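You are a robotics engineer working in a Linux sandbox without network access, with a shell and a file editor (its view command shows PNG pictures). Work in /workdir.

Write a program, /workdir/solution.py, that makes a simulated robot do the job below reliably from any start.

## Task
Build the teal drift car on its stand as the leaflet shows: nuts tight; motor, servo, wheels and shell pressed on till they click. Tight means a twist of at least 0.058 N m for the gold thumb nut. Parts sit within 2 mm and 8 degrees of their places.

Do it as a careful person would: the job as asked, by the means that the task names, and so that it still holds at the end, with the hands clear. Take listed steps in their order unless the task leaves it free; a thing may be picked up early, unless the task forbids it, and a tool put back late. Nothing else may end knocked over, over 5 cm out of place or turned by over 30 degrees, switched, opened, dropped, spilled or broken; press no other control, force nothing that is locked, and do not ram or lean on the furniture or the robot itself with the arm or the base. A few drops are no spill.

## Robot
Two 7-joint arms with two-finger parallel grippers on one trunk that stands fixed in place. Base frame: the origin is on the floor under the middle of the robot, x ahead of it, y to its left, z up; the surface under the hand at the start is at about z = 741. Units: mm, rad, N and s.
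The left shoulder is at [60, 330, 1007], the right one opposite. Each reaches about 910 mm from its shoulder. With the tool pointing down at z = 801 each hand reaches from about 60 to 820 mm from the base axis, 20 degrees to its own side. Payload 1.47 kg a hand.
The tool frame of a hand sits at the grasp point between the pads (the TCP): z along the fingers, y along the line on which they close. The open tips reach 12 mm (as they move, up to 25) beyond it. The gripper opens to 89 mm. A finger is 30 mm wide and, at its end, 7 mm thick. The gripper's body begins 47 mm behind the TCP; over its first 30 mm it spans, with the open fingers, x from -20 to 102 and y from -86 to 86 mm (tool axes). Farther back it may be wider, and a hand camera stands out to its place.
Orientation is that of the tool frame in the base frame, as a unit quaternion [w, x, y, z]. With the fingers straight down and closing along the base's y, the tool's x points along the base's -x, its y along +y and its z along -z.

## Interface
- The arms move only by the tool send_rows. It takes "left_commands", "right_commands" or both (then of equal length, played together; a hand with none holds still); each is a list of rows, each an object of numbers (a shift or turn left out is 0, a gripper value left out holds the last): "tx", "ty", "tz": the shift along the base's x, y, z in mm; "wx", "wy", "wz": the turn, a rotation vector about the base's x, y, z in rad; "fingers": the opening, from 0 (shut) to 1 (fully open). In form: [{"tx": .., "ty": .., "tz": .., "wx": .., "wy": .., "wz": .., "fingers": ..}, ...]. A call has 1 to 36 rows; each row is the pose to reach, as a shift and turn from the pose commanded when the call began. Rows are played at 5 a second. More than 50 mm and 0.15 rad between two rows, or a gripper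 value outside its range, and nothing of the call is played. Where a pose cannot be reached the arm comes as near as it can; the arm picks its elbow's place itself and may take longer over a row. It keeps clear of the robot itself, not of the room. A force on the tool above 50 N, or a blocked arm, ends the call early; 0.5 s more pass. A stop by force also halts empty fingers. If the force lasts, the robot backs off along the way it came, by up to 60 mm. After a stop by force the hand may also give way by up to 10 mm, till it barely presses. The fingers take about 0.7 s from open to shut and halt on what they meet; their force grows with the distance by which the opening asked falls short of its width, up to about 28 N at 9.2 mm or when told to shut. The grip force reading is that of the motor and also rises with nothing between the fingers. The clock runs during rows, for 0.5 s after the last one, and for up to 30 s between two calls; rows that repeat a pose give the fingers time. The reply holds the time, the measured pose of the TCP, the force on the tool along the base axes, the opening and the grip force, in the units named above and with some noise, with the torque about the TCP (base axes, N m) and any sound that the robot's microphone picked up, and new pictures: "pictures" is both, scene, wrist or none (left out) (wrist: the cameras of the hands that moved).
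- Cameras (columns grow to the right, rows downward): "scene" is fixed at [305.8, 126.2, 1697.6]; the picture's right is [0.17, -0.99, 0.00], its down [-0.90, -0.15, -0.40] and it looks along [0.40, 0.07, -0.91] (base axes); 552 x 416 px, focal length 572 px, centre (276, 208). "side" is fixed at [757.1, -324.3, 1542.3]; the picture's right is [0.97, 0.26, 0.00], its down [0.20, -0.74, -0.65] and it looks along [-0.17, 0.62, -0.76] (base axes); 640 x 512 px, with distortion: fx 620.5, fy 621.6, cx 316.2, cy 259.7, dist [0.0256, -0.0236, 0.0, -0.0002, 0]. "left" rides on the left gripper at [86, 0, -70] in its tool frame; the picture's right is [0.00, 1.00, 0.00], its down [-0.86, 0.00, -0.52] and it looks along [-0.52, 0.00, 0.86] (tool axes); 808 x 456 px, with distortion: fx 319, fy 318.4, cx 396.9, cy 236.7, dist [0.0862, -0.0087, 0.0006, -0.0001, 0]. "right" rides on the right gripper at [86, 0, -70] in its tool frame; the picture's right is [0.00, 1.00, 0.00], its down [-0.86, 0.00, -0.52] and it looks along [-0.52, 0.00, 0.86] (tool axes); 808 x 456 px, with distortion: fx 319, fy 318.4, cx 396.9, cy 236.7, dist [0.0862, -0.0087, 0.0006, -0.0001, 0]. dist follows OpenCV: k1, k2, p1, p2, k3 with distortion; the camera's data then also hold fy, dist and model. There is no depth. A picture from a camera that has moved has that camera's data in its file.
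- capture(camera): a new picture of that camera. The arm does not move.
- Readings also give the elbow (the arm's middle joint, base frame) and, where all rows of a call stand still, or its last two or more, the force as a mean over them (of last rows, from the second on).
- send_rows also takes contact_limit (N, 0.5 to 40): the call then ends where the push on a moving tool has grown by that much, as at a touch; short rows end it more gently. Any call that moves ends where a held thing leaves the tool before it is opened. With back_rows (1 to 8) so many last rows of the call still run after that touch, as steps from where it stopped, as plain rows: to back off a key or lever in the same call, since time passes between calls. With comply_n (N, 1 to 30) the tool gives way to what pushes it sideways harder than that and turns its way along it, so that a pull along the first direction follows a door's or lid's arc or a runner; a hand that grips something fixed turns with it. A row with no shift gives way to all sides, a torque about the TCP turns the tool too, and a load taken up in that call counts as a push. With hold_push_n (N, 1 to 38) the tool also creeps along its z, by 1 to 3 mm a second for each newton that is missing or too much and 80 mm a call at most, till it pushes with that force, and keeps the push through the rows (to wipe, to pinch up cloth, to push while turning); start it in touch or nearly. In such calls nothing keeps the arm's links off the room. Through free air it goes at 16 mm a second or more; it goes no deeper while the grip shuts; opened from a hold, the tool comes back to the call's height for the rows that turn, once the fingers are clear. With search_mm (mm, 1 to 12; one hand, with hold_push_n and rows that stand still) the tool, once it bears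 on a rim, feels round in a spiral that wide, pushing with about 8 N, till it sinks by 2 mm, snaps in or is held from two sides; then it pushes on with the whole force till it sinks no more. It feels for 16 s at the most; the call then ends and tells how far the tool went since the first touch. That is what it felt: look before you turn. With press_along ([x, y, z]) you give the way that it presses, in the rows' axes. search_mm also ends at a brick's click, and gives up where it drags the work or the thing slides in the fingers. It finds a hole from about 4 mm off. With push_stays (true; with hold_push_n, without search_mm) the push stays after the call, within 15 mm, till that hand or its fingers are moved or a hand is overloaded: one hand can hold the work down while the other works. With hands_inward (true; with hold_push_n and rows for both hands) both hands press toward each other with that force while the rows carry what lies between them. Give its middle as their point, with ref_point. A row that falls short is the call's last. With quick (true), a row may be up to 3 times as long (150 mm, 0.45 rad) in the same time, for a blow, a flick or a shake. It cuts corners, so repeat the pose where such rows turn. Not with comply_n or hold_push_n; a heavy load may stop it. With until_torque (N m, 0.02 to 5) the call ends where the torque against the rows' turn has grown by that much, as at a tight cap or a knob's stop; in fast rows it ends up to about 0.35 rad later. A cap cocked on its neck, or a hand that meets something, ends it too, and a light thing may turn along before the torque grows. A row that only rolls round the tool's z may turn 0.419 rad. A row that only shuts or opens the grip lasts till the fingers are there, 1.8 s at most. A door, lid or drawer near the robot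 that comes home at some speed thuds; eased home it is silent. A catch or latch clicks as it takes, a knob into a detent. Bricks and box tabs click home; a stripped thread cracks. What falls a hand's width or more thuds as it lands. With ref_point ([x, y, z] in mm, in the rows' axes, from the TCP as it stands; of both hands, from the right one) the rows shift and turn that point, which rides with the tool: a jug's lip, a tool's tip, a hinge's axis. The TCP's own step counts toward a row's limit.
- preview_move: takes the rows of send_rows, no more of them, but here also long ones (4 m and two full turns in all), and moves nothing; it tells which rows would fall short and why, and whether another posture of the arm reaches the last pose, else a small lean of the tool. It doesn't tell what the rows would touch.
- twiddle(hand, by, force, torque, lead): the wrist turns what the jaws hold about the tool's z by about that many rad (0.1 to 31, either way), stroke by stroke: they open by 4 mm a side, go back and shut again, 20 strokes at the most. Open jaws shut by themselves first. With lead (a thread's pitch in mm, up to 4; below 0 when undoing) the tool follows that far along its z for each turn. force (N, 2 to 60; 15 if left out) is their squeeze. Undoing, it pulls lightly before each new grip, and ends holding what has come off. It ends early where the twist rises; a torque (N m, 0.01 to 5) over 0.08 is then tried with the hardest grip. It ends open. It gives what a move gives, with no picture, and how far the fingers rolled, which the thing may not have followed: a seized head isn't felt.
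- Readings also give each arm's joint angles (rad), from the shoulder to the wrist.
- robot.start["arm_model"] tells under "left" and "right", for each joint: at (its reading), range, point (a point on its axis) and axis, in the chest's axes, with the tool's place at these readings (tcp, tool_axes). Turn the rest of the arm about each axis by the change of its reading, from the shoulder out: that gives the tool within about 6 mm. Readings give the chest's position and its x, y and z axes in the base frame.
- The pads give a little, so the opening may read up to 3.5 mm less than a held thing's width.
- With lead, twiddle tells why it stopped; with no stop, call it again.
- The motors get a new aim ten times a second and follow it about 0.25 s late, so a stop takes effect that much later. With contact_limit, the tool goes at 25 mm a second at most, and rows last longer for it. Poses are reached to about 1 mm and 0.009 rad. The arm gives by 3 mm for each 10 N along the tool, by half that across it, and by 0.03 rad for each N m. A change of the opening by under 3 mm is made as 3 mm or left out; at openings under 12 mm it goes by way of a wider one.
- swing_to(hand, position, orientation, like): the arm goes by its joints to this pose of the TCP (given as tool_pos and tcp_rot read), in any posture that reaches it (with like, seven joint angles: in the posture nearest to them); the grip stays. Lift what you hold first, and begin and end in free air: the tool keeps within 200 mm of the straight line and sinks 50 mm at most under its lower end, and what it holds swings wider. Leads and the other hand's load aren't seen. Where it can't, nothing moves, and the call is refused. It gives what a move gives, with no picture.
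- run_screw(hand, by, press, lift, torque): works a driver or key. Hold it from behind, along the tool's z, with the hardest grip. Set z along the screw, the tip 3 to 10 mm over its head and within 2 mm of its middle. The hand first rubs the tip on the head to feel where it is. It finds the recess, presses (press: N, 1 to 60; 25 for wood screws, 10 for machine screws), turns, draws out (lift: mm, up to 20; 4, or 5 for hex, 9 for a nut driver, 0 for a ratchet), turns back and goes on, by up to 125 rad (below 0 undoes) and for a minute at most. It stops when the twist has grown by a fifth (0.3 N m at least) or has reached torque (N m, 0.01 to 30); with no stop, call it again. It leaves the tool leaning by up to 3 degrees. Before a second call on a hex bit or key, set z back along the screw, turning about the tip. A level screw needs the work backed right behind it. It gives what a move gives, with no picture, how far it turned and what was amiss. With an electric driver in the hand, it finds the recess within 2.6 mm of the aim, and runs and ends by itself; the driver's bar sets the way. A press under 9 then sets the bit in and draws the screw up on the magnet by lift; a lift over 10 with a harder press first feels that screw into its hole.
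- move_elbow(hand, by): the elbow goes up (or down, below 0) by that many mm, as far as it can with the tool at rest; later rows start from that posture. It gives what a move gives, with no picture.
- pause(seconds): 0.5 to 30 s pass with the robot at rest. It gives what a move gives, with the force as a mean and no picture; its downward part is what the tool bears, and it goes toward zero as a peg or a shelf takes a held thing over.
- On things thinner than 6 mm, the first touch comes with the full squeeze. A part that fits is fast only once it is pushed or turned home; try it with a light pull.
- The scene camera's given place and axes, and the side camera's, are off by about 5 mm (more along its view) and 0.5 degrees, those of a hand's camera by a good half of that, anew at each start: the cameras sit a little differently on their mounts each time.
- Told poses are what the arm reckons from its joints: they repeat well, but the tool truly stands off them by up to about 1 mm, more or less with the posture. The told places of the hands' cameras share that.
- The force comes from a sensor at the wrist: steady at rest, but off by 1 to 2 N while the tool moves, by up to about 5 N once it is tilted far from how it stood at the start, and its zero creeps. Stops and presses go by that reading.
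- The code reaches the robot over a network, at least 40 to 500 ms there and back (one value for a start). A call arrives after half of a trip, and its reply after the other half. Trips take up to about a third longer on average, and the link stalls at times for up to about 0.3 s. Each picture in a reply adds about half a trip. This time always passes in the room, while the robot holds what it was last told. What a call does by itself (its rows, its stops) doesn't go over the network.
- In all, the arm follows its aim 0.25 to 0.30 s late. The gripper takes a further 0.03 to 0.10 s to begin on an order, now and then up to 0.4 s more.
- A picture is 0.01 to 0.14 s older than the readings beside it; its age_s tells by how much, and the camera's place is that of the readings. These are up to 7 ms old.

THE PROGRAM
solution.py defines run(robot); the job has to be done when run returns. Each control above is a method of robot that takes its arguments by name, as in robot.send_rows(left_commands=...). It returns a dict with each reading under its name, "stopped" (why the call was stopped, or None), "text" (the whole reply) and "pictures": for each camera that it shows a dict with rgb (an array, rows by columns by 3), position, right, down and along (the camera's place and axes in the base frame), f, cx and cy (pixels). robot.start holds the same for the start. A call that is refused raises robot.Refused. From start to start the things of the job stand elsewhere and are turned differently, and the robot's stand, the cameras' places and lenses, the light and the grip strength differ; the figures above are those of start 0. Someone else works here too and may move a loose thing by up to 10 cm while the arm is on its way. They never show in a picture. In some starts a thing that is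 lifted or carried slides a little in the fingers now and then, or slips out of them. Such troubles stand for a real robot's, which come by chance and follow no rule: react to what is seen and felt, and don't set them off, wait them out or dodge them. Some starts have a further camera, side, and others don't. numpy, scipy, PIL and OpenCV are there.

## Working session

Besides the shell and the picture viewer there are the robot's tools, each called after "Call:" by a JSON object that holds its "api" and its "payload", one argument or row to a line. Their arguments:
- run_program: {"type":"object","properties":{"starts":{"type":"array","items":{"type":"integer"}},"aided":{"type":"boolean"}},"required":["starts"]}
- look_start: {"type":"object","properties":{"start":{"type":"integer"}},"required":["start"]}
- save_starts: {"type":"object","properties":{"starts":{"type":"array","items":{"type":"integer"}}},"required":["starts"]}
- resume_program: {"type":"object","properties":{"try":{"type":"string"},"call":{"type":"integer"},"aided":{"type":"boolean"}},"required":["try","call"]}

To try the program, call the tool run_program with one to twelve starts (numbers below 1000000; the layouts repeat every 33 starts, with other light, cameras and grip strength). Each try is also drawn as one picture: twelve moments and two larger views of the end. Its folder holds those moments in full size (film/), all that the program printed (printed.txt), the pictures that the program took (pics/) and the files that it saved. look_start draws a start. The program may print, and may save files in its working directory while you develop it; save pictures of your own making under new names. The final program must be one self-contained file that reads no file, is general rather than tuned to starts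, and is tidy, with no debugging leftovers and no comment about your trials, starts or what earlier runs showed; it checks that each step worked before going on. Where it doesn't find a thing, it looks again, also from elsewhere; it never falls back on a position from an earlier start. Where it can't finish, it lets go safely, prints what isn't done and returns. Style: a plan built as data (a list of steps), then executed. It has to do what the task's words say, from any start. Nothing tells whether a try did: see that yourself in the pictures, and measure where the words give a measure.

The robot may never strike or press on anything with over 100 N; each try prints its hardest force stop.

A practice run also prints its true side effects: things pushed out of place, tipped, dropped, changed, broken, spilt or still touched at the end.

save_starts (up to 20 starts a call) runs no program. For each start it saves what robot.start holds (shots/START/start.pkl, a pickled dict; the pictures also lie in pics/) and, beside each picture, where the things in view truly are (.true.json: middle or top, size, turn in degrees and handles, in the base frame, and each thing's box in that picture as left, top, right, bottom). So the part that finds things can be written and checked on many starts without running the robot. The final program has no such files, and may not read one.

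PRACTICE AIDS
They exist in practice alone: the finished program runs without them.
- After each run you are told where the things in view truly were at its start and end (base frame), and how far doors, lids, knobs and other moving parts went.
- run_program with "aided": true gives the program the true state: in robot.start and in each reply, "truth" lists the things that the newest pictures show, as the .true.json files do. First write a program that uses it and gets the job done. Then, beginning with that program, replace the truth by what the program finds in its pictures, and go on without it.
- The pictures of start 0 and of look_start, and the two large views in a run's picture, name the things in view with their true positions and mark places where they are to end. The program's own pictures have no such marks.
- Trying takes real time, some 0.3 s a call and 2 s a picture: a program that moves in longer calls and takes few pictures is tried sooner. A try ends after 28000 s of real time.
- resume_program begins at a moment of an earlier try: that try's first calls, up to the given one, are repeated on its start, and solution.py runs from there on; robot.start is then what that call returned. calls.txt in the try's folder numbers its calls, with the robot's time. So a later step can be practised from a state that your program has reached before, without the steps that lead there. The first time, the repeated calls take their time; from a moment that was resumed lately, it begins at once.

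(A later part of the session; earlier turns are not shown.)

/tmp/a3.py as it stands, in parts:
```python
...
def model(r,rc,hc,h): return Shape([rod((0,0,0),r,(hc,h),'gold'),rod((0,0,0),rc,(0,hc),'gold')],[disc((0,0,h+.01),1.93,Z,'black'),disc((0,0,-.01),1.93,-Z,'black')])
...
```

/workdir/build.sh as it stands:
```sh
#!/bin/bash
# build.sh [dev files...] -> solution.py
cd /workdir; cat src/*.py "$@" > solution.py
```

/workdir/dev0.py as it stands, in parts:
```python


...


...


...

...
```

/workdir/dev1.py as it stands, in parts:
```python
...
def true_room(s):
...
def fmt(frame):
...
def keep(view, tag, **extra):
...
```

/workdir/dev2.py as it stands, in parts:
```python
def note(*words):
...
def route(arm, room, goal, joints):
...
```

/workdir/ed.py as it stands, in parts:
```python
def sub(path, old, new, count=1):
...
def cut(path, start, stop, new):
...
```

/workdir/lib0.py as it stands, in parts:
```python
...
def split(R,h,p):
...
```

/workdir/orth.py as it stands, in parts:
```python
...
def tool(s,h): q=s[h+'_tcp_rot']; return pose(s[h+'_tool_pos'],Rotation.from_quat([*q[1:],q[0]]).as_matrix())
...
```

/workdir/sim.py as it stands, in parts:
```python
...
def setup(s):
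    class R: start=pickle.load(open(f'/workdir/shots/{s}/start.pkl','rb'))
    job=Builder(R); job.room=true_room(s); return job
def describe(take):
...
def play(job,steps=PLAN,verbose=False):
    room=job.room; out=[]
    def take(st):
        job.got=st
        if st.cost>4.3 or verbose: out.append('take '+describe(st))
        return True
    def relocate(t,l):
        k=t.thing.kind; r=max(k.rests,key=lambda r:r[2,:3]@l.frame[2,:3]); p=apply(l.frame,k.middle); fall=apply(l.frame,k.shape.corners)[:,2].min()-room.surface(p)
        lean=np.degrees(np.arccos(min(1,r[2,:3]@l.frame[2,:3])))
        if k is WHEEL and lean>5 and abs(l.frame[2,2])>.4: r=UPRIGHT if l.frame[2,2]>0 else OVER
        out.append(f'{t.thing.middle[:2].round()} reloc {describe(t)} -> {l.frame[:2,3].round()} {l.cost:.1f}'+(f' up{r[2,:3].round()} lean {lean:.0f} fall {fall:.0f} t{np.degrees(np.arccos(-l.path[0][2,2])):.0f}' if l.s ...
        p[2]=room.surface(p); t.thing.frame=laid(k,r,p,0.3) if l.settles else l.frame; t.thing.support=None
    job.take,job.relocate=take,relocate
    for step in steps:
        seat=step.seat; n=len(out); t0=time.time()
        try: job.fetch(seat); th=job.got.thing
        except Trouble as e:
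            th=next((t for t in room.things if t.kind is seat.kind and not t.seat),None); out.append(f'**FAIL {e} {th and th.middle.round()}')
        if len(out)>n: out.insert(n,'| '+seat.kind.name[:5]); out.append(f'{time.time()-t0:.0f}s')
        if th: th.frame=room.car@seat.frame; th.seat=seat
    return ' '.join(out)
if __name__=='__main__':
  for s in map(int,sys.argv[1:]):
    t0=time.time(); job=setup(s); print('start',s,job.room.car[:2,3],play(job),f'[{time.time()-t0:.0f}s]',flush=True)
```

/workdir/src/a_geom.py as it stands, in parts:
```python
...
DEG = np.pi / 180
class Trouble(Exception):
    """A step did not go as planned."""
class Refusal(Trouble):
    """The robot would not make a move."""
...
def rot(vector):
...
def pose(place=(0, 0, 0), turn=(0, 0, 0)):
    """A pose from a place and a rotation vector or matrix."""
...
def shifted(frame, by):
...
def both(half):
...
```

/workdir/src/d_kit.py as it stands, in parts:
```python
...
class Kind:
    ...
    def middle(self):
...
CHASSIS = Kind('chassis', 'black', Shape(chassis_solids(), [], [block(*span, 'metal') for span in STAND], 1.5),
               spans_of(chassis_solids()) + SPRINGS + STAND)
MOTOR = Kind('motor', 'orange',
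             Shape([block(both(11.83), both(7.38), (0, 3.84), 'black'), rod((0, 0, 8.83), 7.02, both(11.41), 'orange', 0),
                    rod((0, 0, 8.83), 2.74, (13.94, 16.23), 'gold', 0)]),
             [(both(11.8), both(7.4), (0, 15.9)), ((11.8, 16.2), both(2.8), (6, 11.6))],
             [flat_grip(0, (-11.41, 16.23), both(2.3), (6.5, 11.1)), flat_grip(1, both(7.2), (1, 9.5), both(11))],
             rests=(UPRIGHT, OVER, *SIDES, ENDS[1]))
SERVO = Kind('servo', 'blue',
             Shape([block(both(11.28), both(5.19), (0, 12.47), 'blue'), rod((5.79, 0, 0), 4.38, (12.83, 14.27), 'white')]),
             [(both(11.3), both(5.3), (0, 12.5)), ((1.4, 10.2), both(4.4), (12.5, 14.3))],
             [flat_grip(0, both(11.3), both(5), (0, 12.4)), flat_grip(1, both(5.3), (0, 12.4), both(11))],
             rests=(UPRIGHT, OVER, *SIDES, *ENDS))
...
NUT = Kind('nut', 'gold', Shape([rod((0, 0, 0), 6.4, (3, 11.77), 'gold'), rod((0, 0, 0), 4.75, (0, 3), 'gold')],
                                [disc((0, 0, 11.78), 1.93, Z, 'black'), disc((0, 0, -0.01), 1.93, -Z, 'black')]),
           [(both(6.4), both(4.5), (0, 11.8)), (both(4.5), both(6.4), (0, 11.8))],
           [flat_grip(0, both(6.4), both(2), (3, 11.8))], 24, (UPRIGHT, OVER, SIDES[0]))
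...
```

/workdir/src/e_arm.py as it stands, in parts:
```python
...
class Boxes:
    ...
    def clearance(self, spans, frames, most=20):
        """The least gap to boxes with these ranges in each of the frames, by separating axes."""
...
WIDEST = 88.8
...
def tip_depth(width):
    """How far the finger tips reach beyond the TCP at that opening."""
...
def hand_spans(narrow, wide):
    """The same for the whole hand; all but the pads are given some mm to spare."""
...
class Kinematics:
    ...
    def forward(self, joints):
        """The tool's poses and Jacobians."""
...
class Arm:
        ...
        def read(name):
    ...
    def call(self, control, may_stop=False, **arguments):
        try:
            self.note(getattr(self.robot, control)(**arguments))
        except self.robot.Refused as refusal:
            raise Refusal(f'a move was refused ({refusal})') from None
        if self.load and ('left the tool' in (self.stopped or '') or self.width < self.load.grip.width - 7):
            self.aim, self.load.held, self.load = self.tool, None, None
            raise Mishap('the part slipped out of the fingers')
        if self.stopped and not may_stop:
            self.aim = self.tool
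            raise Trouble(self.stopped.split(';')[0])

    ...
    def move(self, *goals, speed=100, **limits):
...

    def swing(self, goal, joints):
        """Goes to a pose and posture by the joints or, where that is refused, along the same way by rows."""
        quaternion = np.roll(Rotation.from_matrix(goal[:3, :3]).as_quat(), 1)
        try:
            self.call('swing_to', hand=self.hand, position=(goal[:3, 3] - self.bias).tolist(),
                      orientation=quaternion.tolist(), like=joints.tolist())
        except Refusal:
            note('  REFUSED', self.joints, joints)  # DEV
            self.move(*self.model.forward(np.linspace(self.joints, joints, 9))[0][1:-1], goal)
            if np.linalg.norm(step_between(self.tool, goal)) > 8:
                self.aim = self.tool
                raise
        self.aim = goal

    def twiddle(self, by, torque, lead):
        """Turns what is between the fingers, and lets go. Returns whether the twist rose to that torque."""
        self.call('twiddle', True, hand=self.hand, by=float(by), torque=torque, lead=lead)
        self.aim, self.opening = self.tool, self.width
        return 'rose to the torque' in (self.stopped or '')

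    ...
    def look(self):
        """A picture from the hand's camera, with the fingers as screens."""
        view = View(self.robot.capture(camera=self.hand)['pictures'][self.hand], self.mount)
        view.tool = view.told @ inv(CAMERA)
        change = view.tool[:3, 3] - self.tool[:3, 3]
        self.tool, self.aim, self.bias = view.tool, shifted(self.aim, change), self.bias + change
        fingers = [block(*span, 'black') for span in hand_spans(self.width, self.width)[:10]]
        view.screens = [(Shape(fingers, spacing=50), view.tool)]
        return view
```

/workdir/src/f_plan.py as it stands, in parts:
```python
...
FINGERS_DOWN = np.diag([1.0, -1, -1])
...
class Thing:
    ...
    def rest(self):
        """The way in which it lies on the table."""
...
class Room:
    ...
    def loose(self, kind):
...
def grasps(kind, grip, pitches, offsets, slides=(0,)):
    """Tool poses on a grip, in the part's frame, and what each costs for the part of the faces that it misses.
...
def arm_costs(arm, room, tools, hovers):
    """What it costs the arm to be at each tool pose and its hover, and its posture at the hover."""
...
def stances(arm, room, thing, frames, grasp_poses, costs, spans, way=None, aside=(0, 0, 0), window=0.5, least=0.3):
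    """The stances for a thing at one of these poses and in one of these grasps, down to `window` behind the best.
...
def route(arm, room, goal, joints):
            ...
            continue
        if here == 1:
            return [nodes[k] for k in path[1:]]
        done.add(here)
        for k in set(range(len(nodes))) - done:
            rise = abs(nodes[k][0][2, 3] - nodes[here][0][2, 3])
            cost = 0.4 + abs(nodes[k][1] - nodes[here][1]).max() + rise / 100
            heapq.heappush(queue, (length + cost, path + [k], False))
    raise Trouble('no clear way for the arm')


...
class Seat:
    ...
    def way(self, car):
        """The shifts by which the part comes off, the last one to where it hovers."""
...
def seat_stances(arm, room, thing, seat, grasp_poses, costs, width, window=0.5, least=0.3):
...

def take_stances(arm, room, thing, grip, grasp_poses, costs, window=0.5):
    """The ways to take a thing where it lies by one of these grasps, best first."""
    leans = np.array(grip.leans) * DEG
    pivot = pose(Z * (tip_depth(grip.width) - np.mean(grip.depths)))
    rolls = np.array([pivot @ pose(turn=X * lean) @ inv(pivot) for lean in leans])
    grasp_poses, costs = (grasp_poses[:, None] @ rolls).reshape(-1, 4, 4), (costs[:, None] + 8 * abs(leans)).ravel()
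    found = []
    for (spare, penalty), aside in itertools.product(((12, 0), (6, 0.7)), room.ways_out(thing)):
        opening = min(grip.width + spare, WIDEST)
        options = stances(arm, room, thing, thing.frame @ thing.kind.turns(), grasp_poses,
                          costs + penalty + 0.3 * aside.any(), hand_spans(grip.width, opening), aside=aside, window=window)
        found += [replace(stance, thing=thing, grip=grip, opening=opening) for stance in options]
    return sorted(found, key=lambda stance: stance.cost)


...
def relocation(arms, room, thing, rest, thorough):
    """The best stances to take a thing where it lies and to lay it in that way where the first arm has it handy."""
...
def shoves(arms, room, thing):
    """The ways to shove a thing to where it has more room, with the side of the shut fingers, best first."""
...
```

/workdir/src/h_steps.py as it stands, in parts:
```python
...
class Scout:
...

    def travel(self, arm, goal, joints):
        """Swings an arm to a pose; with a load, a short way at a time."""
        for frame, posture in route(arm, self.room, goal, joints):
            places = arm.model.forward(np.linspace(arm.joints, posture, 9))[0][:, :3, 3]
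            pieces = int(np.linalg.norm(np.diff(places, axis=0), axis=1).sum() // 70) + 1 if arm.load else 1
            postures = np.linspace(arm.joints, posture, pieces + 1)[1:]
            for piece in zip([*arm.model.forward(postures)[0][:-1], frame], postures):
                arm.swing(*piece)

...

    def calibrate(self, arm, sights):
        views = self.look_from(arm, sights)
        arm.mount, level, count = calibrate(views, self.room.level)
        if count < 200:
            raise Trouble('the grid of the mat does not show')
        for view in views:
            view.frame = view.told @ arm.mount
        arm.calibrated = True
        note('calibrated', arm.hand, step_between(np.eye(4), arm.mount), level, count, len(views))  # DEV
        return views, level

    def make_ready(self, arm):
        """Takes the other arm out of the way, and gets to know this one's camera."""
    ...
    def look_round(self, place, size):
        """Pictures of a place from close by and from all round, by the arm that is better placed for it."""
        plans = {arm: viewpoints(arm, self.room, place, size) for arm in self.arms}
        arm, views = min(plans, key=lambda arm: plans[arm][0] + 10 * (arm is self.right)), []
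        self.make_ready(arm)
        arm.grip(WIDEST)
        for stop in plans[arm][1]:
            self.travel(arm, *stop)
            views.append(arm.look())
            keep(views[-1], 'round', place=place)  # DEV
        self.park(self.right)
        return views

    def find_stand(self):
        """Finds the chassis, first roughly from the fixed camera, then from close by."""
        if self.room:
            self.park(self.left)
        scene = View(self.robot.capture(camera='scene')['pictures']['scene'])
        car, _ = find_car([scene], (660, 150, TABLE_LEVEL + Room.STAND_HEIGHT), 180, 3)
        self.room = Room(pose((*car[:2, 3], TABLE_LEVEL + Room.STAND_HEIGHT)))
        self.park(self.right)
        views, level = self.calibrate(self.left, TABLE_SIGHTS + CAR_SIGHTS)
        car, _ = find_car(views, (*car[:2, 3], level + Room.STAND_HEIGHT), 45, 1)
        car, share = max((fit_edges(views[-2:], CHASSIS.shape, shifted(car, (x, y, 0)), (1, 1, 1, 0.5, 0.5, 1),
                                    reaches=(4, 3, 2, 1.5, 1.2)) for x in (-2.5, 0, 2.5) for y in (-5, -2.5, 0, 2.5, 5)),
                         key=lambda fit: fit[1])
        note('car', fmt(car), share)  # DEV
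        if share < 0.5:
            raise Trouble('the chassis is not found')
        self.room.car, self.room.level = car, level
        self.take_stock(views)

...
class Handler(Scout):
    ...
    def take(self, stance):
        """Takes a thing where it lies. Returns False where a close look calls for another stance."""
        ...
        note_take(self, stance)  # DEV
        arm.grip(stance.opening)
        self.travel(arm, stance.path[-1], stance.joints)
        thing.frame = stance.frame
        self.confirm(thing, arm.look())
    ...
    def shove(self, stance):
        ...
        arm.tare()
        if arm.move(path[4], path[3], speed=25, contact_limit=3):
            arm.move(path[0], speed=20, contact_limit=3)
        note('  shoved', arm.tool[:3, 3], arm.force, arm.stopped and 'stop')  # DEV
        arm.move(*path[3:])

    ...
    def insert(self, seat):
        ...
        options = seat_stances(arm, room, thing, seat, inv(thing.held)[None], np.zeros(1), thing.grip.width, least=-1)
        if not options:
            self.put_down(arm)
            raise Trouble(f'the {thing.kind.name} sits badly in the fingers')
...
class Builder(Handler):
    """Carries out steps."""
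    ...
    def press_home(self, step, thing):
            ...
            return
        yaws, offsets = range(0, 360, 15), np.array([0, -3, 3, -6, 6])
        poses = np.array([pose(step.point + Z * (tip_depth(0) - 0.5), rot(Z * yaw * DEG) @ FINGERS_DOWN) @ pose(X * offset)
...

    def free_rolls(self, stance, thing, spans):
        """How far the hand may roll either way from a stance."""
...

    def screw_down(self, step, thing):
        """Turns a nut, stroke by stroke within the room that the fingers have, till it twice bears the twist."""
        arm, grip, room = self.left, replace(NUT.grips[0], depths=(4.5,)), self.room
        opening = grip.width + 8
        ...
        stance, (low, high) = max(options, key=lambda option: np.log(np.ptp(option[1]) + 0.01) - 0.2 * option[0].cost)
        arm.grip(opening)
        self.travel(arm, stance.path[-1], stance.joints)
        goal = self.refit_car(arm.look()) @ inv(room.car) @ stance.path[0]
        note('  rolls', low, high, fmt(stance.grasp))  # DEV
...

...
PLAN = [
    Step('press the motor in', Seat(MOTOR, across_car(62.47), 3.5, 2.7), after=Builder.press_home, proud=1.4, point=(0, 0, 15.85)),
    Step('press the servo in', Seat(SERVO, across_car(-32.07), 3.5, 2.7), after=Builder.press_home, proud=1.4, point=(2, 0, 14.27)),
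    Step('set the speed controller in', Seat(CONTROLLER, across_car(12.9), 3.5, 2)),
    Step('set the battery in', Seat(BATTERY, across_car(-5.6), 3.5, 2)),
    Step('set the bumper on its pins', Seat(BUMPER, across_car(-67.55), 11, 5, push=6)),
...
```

View /workdir/v/m.png

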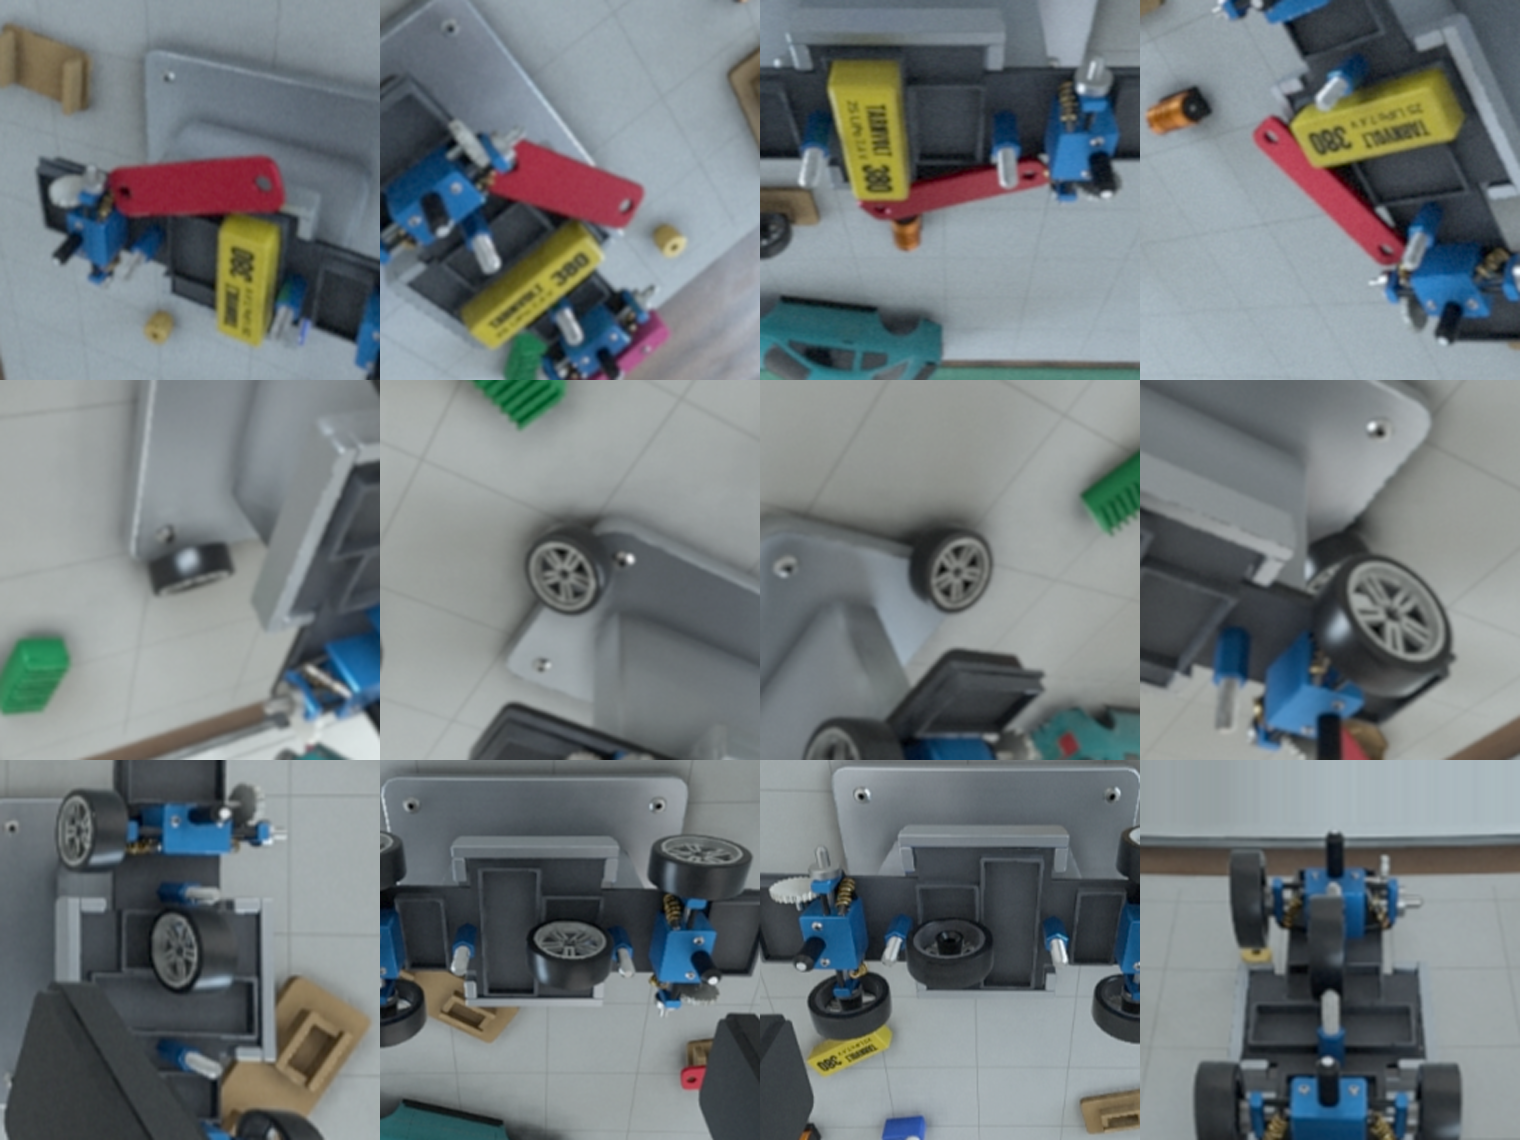

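```bash
cd /workdir && cp -r src /tmp/src_ctx9 && cat ed.py && sed -n 1,45p src/a_geom.py && cat > /tmp/e.py <<'E'
exec(open('ed.py').read())
cut('e', "    def swing(self, goal, joints):", "    def twiddle(", '''    def swing(self, goal, joints):
        quaternion = np.roll(Rotation.from_matrix(goal[:3, :3]).as_quat(), 1)
        self.call('swing_to', hand=self.hand, position=(goal[:3, 3] - self.bias).tolist(),
                  orientation=quaternion.tolist(), like=joints.tolist())
        self.aim = goal

''')
sub('e', "raise Refusal(f'a move", "raise NoWay(f'a move")
sub('e', "hand_spans(self.width, self.width)[:10]]", "hand_spans(self.width, self.width + 5)[:10]]")
sub('f', "raise Trouble('no clear way for the arm')", "raise NoWay('no clear way for the arm')")
E
python3 /tmp/e.py; sed -n '/def swing/,/def lean/p' src/e_arm.py
```

```text
def sub(path, old, new, count=1):
    path = path if '/' in path or path.endswith('.py') else __import__('glob').glob(f'/workdir/src/{path}_*.py')[0]
    s=open(path).read()
    assert s.count(old)>=1, (path, old)
    assert count!=1 or s.count(old)==1, ('ambiguous', path, old)
    open(path,'w').write(s.replace(old,new,count))
def cut(path, start, stop, new):
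    path = path if '/' in path or path.endswith('.py') else __import__('glob').glob(f'/workdir/src/{path}_*.py')[0]
    s=open(path).read(); a=s.index(start); b=s.index(stop,a+1) if stop else len(s)
    open(path,'w').write(s[:a]+new+s[b:])
"""Builds the teal drift car on its stand, in the order of the leaflet.

Lengths are mm and angles rad; poses are 4x4 matrices in the base frame unless said otherwise.
The car's frame has x from the bumper to the motor, z up and its origin under the chassis plate.
"""
import heapq
import itertools
import re
from dataclasses import dataclass, field, replace
from functools import lru_cache

import cv2
import numpy as np
from scipy.spatial.transform import Rotation

X, Y, Z = np.eye(3)
DEG = np.pi / 180


class Trouble(Exception):
    """A step did not go as planned."""


class Refusal(Trouble):
    """The robot would not make a move."""


class Mishap(Trouble):
    """The part may have fallen or tipped over."""


# ---------------------------------------------------------------- geometry

def rot(vector):
    return cv2.Rodrigues(np.asarray(vector, float))[0]


def rotvec(matrix):
    return Rotation.from_matrix(matrix[:3, :3]).as_rotvec()


def pose(place=(0, 0, 0), turn=(0, 0, 0)):
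    """A pose from a place and a rotation vector or matrix."""
    result = np.eye(4)
    result[:3, :3] = turn if np.ndim(turn) == 2 else rot(turn)
    def swing(self, goal, joints):
        quaternion = np.roll(Rotation.from_matrix(goal[:3, :3]).as_quat(), 1)
        self.call('swing_to', hand=self.hand, position=(goal[:3, 3] - self.bias).tolist(),
                  orientation=quaternion.tolist(), like=joints.tolist())
        self.aim = goal

    def twiddle(self, by, torque, lead):
        """Turns what is between the fingers, and lets go. Returns whether the twist rose to that torque."""
        self.call('twiddle', True, hand=self.hand, by=float(by), torque=torque, lead=lead)
        self.aim, self.opening = self.tool, self.width
        return 'rose to the torque' in (self.stopped or '')

    def lean(self, push, square):
```

```bash
cd /workdir && cat > /tmp/e.py <<'E'
exec(open('ed.py').read())
sub('a', '''class Refusal(Trouble):
    """The robot would not make a move."""''', '''class NoWay(Trouble):
    """The arm cannot get there from where it is."""''')
cut('h', "    def travel(self, arm, goal, joints):", "    def calibrate(self, arm, sights):", '''    def travel(self, arm, goal, joints, attempts=3):
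        """Swings an arm to a pose; with a load, a short way at a time. Without a way, it tries from higher up."""
        try:
            for frame, posture in route(arm, self.room, goal, joints):
                places = arm.model.forward(np.linspace(arm.joints, posture, 9))[0][:, :3, 3]
                pieces = int(np.linalg.norm(np.diff(places, axis=0), axis=1).sum() // 70) + 1 if arm.load else 1
                postures = np.linspace(arm.joints, posture, pieces + 1)[1:]
                for piece in zip([*arm.model.forward(postures)[0][:-1], frame], postures):
                    arm.swing(*piece)
        except NoWay as trouble:
            note('  NOWAY', trouble, arm.joints, joints)  # DEV
            if attempts == 1:
                raise
            self.rise(arm)
            self.travel(arm, goal, joints, attempts - 1)

    def stops(self, arm, tools):
        """Those of the poses in which the arm can be, each with its posture."""
        costs, postures = arm_costs(arm, self.room, np.array(tools), np.array(tools))
        return [(tool, posture) for tool, posture, cost in zip(tools, postures, costs) if np.isfinite(cost)]

    def park(self, arm):
        place = (330, -540, 1020) if arm is self.right else (400, self.room.car[1, 3] + 150, 1000)
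        if np.linalg.norm(arm.tool[:3, 3] - place) > 10:
            for stop in self.stops(arm, [pose(place, FINGERS_DOWN)]):
                self.travel(arm, *stop)

    def rise(self, arm):
        if arm.tool[2, 3] < self.room.car[2, 3] + 70:
            arm.move(shifted(arm.tool, 30 * Z), speed=40, contact_limit=8)

    def pictures(self, arm, stops):
        """A picture from each of the stops that the arm gets to."""
        views = []
        if stops and not arm.load and arm.opening < WIDEST:
            arm.grip(WIDEST)
        for stop in stops:
            with suppress(NoWay):
                self.travel(arm, *stop)
                views.append(arm.look())
        return views

    def look_from(self, arm, sights):
        """Pictures from sights that are given from the car."""
        return self.pictures(arm, self.stops(arm, [shifted(tool, self.room.car[:3, 3]) for tool in sights])) if sights else []

''')
sub('a', "import re\n", "import re\nfrom contextlib import suppress\n")
cut('h', "        arm, views = min(plans,", "    def find_stand", '''        arm = min(plans, key=lambda arm: plans[arm][0] + 10 * (arm is self.right))
        self.make_ready(arm)
        views = self.pictures(arm, plans[arm][1])
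        for view in views: keep(view, 'round', place=place)  # DEV
        self.park(self.right)
        return views

''')
cut('h', "        yaws, offsets = range(0, 360, 15), np.array", "        if not options:\n            raise Trouble(f'the {thing.kind.name} cannot be pressed')", "        options = press_stances(arm, self.room, thing, step.point)\n")
sub('f', "def take_stances(", '''def press_stances(arm, room, thing, point):
    """The ways to bring the tips of the shut fingers down on a point of a seated thing, best first."""
    choices = np.array(list(itertools.product((0, -8, 8, -16, 16), range(0, 360, 15), (0, -3, 3, -6, 6))))
    poses = np.array([pose(point, rot(X * tilt * DEG) @ rot(Z * yaw * DEG) @ FINGERS_DOWN) @ pose((offset, 0, 0.5 - tip_depth(0)))
                      for tilt, yaw, offset in choices])
    return stances(arm, room, thing, thing.frame[None], poses, abs(choices) @ (1 / 12, 0, 1 / 12), hand_spans(0, 0),
                   np.outer((6, 12, 25), Z))


def take_stances(''')
cut('h', "    def free_rolls(self", "    def screw_down(", "")
cut('h', "        arm, grip, room = self.left, replace(NUT.grips[0]", "        arm.grip(opening)\n        self.travel(arm, stance.path[-1], stance.joints)\n        goal = self.refit_car", '''        arm, room = self.left, self.room
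        options = screw_stances(arm, room, thing, step.seat)
        if not options:
            raise Trouble('the nut cannot be turned')
        stance, low, high = options[0]
''')
sub('h', "        arm.grip(opening)\n        self.travel(arm, stance.path[-1], stance.joints)\n        goal = self.refit_car", "        arm.grip(stance.opening)\n        self.travel(arm, stance.path[-1], stance.joints)\n        goal = self.refit_car")
sub('f', "def take_stances(", '''def screw_stances(arm, room, nut, seat):
    """The ways to turn a nut on its seat, best first, each with how far the hand may roll to either side."""
    grip, rolls, found = replace(NUT.grips[0], depths=(4.5,)), np.arange(-15, 16) / 10, []
    opening, obstacles = grip.width + 8, room.obstacles(nut)
    for stance in seat_stances(arm, room, nut, seat, *grasps(NUT, grip, (0,), (0,)), grip.width, 2):
        tools = np.array([stance.path[0] @ pose(turn=Z * roll) for roll in rolls])
        wrist = stance.joints[6] + rolls * np.sign(arm.model.axes[6] @ arm.model.tool[:3, 2])
        blocked = ((obstacles.clearance(hand_spans(grip.width, opening), tools) < 0.5) | (abs(rolls) > 1.45)
                   | (abs(wrist) > arm.model.limits[6, 1] - 0.15))
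        found.append((replace(stance, opening=opening),
                      rolls[blocked & (rolls < 0)].max() + 0.1, rolls[blocked & (rolls > 0)].min() - 0.1))
    return sorted(found, key=lambda way: 0.2 * way[0].cost - np.log(max(way[2] - way[1], 0.01)))


def take_stances(''')
sub('h', '''        if arm.move(path[4], path[3], speed=25, contact_limit=3):
            arm.move(path[0], speed=20, contact_limit=3)
''', '''        arm.move(path[4], path[3], speed=15, contact_limit=2)
        short = max(arm.tool[2, 3] - path[3][2, 3], 0)
        if short < 3:
            arm.move(shifted(path[0], short * Z), speed=20, contact_limit=4)
''')
s=open('sim.py').read()
s=s.replace("        if th: th.frame=room.car@seat.frame; th.seat=seat\n", '''        if th:
            th.frame=room.car@seat.frame; th.seat=seat
            if step.after is Builder.press_home:
                o=press_stances(job.left,room,th,step.point)
                if not o or o[0].cost>1.5: out.append(f'| PRESS {seat.kind.name} '+(f'{o[0].cost:.1f} tilt {np.degrees(np.arccos(min(1,-o[0].path[0][2,2]))):.0f}' if o else '**FAIL'))
            if step.after is Builder.screw_down:
                o=screw_stances(job.left,room,th,seat)
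                if not o or o[0][2]-o[0][1]<1 or o[0][0].cost>2: out.append('| SCREW '+(f'{o[0][0].cost:.1f} {o[0][1]:.1f} {o[0][2]:.1f}' if o else '**FAIL'))
''')
s=s.replace("    job=Builder(R); job.room=true_room(s); return job", '''    job=Builder(R); job.room=true_room(s%33)
    if s>=100:
        d=np.r_[[(705,125),(655,225),(705,175)][s//100-1]-job.room.car[:2,3],0]
        job.room.car=shifted(job.room.car,d)
        for t in job.room.things: t.frame=shifted(t.frame,d)
    return job''').replace("shots/{s}/start","shots/{s%100}/start").replace("true_room(s%33)","true_room(s%100)")
s=s.replace("    job.take,job.relocate=take,relocate","    job.take,job.relocate,job.shove=take,relocate,lambda st: out.append('SHOVE')")
open('sim.py','w').write(s)
E
python3 /tmp/e.py; grep -n "self.go(" src/*.py; export OMP_NUM_THREADS=1; (python3 sim.py 5 12 25 101 103 104 204 > s0.txt 2>&1 &) ; python3 sim.py 0 1 8 110 111 113 210 > s1.txt 2>&1; sleep 20; cat s0.txt s1.txt | cut -c1-700
```

```text
start 5 [706. 175.] | motor [754. 230.] reloc l2.8(ax1 o10 d1.0 t0) -> [625. -10.] 3.5 3s | PRESS motor 3.2 tilt 8 | PRESS servo 2.1 tilt 0 | speed [659. 481.] reloc l2.9(ax0 o0 d0.0 t10) -> [625. -10.] 4.4 2s | bumpe [796. 214.] reloc l4.4(ax1 o15 d-1.6 t10) -> [610. -25.] 6.0 6s | nut [896. 296.] reloc l3.4(ax0 o10 d3.0 t40) -> [685. 350.] 5.5 15s [43s]
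start 12 [705. 225.] | motor [851. -13.] reloc l3.3(ax0 o10 d4.5 t50) -> [580.  40.] 6.2 3s | PRESS motor 3.2 tilt 8 | servo [854. 232.] reloc l2.9(ax0 o-0 d-1.0 t20) -> [580.  40.] 4.4 2s | PRESS servo 2.1 tilt 0 | batte [629. 184.] reloc l2.0(ax1 o5 d2.0 t0) -> [565.  40.] 2.5 2s [30s]
start 25 [706. 225.] | PRESS motor 3.2 tilt 8 | servo [625. 232.] reloc l2.9(ax0 o10 d0.0 t10) -> [565. 160.] 3.6 4s | PRESS servo 2.1 tilt 0 | speed [682. 163.] reloc l2.7(ax0 o5 d0.0 t10) -> [565. 160.] 3.4 5s | batte [763. 296.] reloc l1.7(ax1 o-0 d2.0 t0) -> [565. 145.] 2.4 2s | shell [780. -46.] reloc r3.4(ax1 o-0 d7.0 t20) -> [475. -35.] 5.5 4s [32s]
start 101 [705. 125.] | motor [710.  53.] reloc l0.1(ax0 o-0 d4.5 t0) -> [565.  60.] 0.5 1s | PRESS motor 3.4 tilt 8 | PRESS servo 2.1 tilt 0 | bumpe [635. 174.] reloc l2.9(ax1 o-10 d2.0 t0) -> [580. 225.] 3.2 6s | top d [818.  29.] reloc r5.1(ax1 o5 d3.0 t40) -> [505.  30.] 8.4 up[0. 0. 1.] lean 35 fall 0 t5 3s | shell [ 691. -109.] reloc r1.6(ax1 o-0 d10.0 t0) -> [ 475. -105.] 2.8 2s [32s]
start 103 [705. 125.] | motor [825. 306.] reloc l2.8(ax1 o-0 d0.0 t10) -> [565. 180.] 4.5 2s | PRESS motor 3.4 tilt 8 | PRESS servo 2.1 tilt 0 | speed [840. 350.] reloc l3.5(ax1 o5 d-0.0 t20) -> [565. 180.] 5.5 2s | top d [813.  13.] reloc l3.1(ax1 o5 d3.0 t30) -> [505.  60.] 6.5 up[0. 0. 1.] lean 35 fall 0 t5 4s | nut [811. 159.] reloc l2.5(ax0 o10 d4.5 t20) -> [565. 180.] 4.0 27s | nut take l5.5(ax0 o-6 d0.0 t20) 12s | wheel [673.  49.] reloc l0.1(ax0 o-0 d4.5 t0) -> [520.  60.] 1.2 4s [57s]
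start 104 [705. 125.] | PRESS motor 3.4 tilt 8 | servo [699. 169.] reloc l3.4(ax0 o10 d-1.0 t0) -> [505. 180.] 4.6 4s | PRESS servo 2.1 tilt 0 | speed [569. 103.] reloc l1.5(ax1 o-0 d1.0 t0) -> [520. 120.] 2.5 2s | batte [804.  68.] reloc l4.2(ax0 o10 d0.0 t20) -> [505.  75.] 6.5 3s | bumpe [616. 147.] reloc l3.0(ax1 o5 d0.0 t0) -> [520. 135.] 4.1 5s | top d [809.  -2.] reloc l3.4(ax1 o5 d1.2 t30) -> [505.  60.] 6.8 up[0. 0. 1.] lean 35 fall 0 t5 4s | shell [757. -74.] reloc r2.0(ax1 o-0 d10.0 t10) -> [ 430. -120.] 3.8 2s [34s]
start 204 [655. 225.] | servo [649. 269.] reloc l3.4(ax0 o10 d-1.0 t0) -> [550. -35.] 4.3 4s | PRESS servo 2.1 tilt 0 | speed [519. 203.] reloc l1.3(ax1 o-0 d2.0 t0) -> [550. -35.] 2.0 1s | bumpe [566. 247.] reloc l2.6(ax1 o5 d2.0 t0) -> [550. -35.] 3.9 7s [28s]
start 0 [656. 175.] | PRESS servo 2.1 tilt 0 | speed [696. 243.] reloc l1.3(ax1 o-0 d2.0 t0) -> [565. -85.] 2.9 1s | batte [754. 169.] reloc l3.3(ax1 o5 d-1.0 t0) -> [430. 200.] 4.9 6s [27s]
start 1 [655. 125.] | PRESS servo 2.1 tilt 0 | bumpe [585. 174.] reloc l2.9(ax1 o-10 d2.0 t0) -> [520. 210.] 3.2 6s [30s]
start 8 [656. 125.] | PRESS servo 2.1 tilt 0 | bumpe [617.  64.] reloc l1.7(ax1 o-0 d2.0 t0) -> [550.   0.] 2.1 3s [28s]
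start 110 [705. 125.] | PRESS motor 3.4 tilt 8 | servo [608. 120.] reloc l1.6(ax1 o-0 d3.0 t0) -> [565.  60.] 1.9 2s | PRESS servo 2.1 tilt 0 | speed **FAIL the speed controller cannot be taken where it lies [792. 143. 747.] 24s | bumpe SHOVE **FAIL the bumper cannot be taken where it lies [776.  45. 747.] 25s | top d [811.  -9.] reloc l2.7(ax1 o5 d3.0 t30) -> [565. -15.] 5.4 up[0. 0. 1.] lean 35 fall 0 t5 3s | nut **FAIL the nut cannot be taken where it lies [805. 105. 748.] 132s [204s]
start 111 [705. 125.] | motor [832. -94.] reloc r5.2(ax1 o10 d2.0 t30) -> [565. 180.] 7.7 2s | PRESS motor 3.4 tilt 8 | PRESS servo 2.1 tilt 0 | speed [808.  61.] reloc l3.0(ax1 o5 d-0.0 t20) -> [565. 180.] 4.5 2s | top d [833.   9.] reloc l3.6(ax1 o5 d3.0 t40) -> [565. 210.] 6.4 up[0. 0. 1.] lean 35 fall 0 t5 3s | nut [ 771. -175.] reloc r3.0(ax0 o-10 d4.5 t0) -> [565.   0.] 4.0 17s [43s]
start 113 [705. 125.] | motor SHOVE **FAIL the motor cannot be taken where it lies [826. 127. 750.] 41s | PRESS motor 3.4 tilt 8 | servo [851. 276.] reloc l2.9(ax0 o-10 d2.0 t30) -> [655. 300.] 4.5 3s | PRESS servo 2.1 tilt 0 | bumpe take l4.8(ax0 o9 d1.0 t30) 4s | wheel [779.  58.] reloc r5.1(ax0 o10 d4.5 t50) -> [625.   0.] 7.8 8s | shell [ 760. -125.] reloc r2.0(ax1 o-0 d10.0 t10) -> [ 475. -120.] 3.7 3s [86s]
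start 210 [655. 225.] | servo [558. 220.] reloc l2.0(ax1 o-0 d3.0 t0) -> [505. 220.] 2.3 2s | PRESS servo 2.1 tilt 0 [24s]
```

```bash
cd /workdir && export OMP_NUM_THREADS=1; sed -i "s/if not o or o\[0\].cost>1.5: out/if not o or o[0].cost>2.5: out/" sim.py; (python3 sim.py 2 3 4 6 7 9 10 11 13 14 15 16 17 18 > s0.txt 2>&1 &) ; python3 sim.py 19 20 21 22 23 24 26 27 28 29 30 31 32 > s1.txt 2>&1; sleep 45; grep -c start s0.txt s1.txt; grep -h -E "FAIL|SHOVE|SCREW|PRESS|take |Error" s0.txt s1.txt | cut -c1-600; ./build.sh dev0.py dev1.py dev2.py; python3 -c "exec(open('solution.py').read())"
```

```text
s0.txt:14
s1.txt:13
start 10 [655. 125.] | servo [558. 120.] reloc l1.6(ax1 o-0 d3.0 t0) -> [505. 120.] 1.8 2s | speed take l4.6(ax0 o9 d0.0 t0) 2s | bumpe [726.  45.] reloc l2.5(ax1 o-0 d0.0 t10) -> [520. -15.] 3.4 2s [22s]
start 19 [655. 125.] | servo SHOVE **FAIL the servo cannot be taken where it lies [735. 142. 749.] 42s | speed [791. 112.] reloc l2.9(ax1 o5 d-0.0 t20) -> [520. 195.] 4.3 2s | nut [ 685. -194.] reloc r1.9(ax0 o-0 d4.5 t0) -> [ 505. -135.] 2.5 16s [77s]
start 26 [656. 125.] | motor [722. -67.] reloc l1.1(ax0 o10 d4.5 t20) -> [520. -45.] 2.3 1s | nut take l4.4(ax0 o9 d3.0 t40) 12s [29s]
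```

```bash
cd /workdir && grep -n "^STAND" /tmp/src_ctx8/d_kit.py; cat > /tmp/a.py <<'E'
exec(open('sim.py').read().split("if __name__")[0])
job=setup(19); room=job.room
th=room.loose(SERVO)[0]; print(fmt(th.frame))
m=room.loose(MOTOR)[0]; m.frame=room.car@PLAN[0].seat.frame; m.seat=PLAN[0].seat
print([ (t.kind.name,t.middle.round()) for t in room.things if np.linalg.norm(t.middle-th.middle)<150])
for foot in ((-56.5,60),(-55,57),(-50,50)):
    CHASSIS.spans[-3]=(foot,both(37.5),(-55,-49))
    r=relocation(job.arms,room,th,th.rest(),True)
    print(foot, r and describe(r[0]))
CHASSIS.spans[-3]=((-56.5,60),both(37.5),(-55,-49))
for st in shoves(job.arms,room,th): print(st.arm.hand,round(st.cost,1),st.path[3][:3,3],st.path[0][:3,3],st.path[0][:3,2])
E
OMP_NUM_THREADS=1 python3 /tmp/a.py; cat /tmp/top.py | head -30
```

```text
133:STAND = [(both(56), both(35), (-55, -49)), (both(25), both(25), (-55, 0))]
[735. 142. 742.] [0. 0. 6.]
[('speed controller', array([791., 112., 747.])), ('battery', array([784., 198., 747.])), ('motor', array([717., 125., 807.])), ('servo', array([735., 142., 749.])), ('nut', array([605.,  76., 748.])), ('wheel', array([649., 243., 758.]))]
(-56.5, 60) None
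(-55, 57) l6.2(ax0 o8 d1.0 t50)
(-50, 50) l5.1(ax0 o8 d1.0 t50)
left 5.0 [738.66 167.03 773.67] [751.66 131.32 773.67] [ 0.  0. -1.]
left 5.5 [747.   162.84 773.67] [747.   124.84 773.67] [ 0.  0. -1.]
left 5.6 [747.   121.16 773.67] [747.   159.16 773.67] [ 0.  0. -1.]
left 6.3 [728.05 168.95 772.67] [752.48 139.84 772.67] [ 0.  0. -1.]
left 6.6 [717.9  165.73 774.67] [750.81 146.73 774.67] [ 0.  0. -1.]
exec(open('off.py').read())
def draw_room(room, centre=None, half=150, sc=2.2, hands=(), extra=()):
    c=room.car[:3,3] if centre is None else np.array(centre,float)
    n=int(2*half*sc); im=np.full((n,n,3),235,np.uint8)
    def px(P): P=np.asarray(P); return np.stack([(c[1]-P[...,1]+half)*sc,(c[0]-P[...,0]+half)*sc],-1)
    def boxes(spans,frame,col,fill=True):
        for s in sorted(spans,key=lambda s:max(s[2])):
            P=apply(frame,np.array(list(itertools.product(*s)),float)); h=cv2.convexHull(px(P).astype(np.int32))
            if fill: cv2.fillConvexPoly(im,h,col)
            cv2.polylines(im,[h],True,(0,0,0) if fill else col,1,cv2.LINE_AA)
    COL=dict(red=(0,0,220),orange=(0,120,255),gold=(0,190,220),tan=(120,170,200),yellow=(0,230,230),green=(60,160,0),teal=(160,160,0),blue=(220,60,0),pink=(180,100,255),black=(80,80,80))
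    for t in room.things:
        if not t.seat: boxes(t.kind.spans,t.frame,COL[t.kind.colour])
    boxes(STAND,room.car,(200,200,200)); boxes([s for s in CHASSIS.spans if s not in STAND],room.car,(110,110,110))
    for t in room.things:
        if t.seat: boxes(t.kind.spans,t.frame,COL[t.kind.colour])
    for spans,T in hands: boxes(spans,T,(0,0,255),False)
    for spans,T in extra: boxes(spans,T,(255,0,0),False)
    return im
if __name__=='__main__':
    mont([draw_room(true_room(s)) for s in (19,21,23)],3,'v/m.png')
```

Call:
{"api": "look_start", "payload": {
  "start": 19
}}

```text
time_s: 0.0
left_tool_pos: [400.4, 231.9, 1110.8]
left_tcp_rot: [0.0, 0.0, 1.0, 0.0]
left_wrist_force: [0.0, 0.0, 0.0]
left_ft_torque: [0.0, 0.0, 0.0]
left_gripper_width: 89.0
left_grip_force: 0.1
left_joint angles: [0.295, -0.407, -0.01, 2.026, -0.003, 1.522, -2.857]
left_elbow: [-5.1, 350.0, 1297.1]
right_tool_pos: [371.2, -125.1, 1098.8]
right_tcp_rot: [0.0, 0.0, 1.0, 0.001]
right_wrist_force: [0.0, 0.0, 0.0]
right_ft_torque: [0.0, 0.0, 0.0]
right_gripper_width: 89.0
right_grip_force: 0.0
right_joint angles: [1.018, -0.379, -0.347, 2.014, -0.126, 1.487, -2.436]
right_elbow: [42.1, -393.1, 1297.1]
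chest position: [0.1, 0.1, 1007.2]
chest axes: [[1.0, 0.0004, 0.0], [-0.0004, 1.0, 0.0], [0.0, 0.0, 1.0]]
pictures: runs/028_start19/pics/000_scene.png, runs/028_start19/pics/000_right.png, runs/028_start19/pics/000_left.png, runs/028_start19/pics/000_side.png
```

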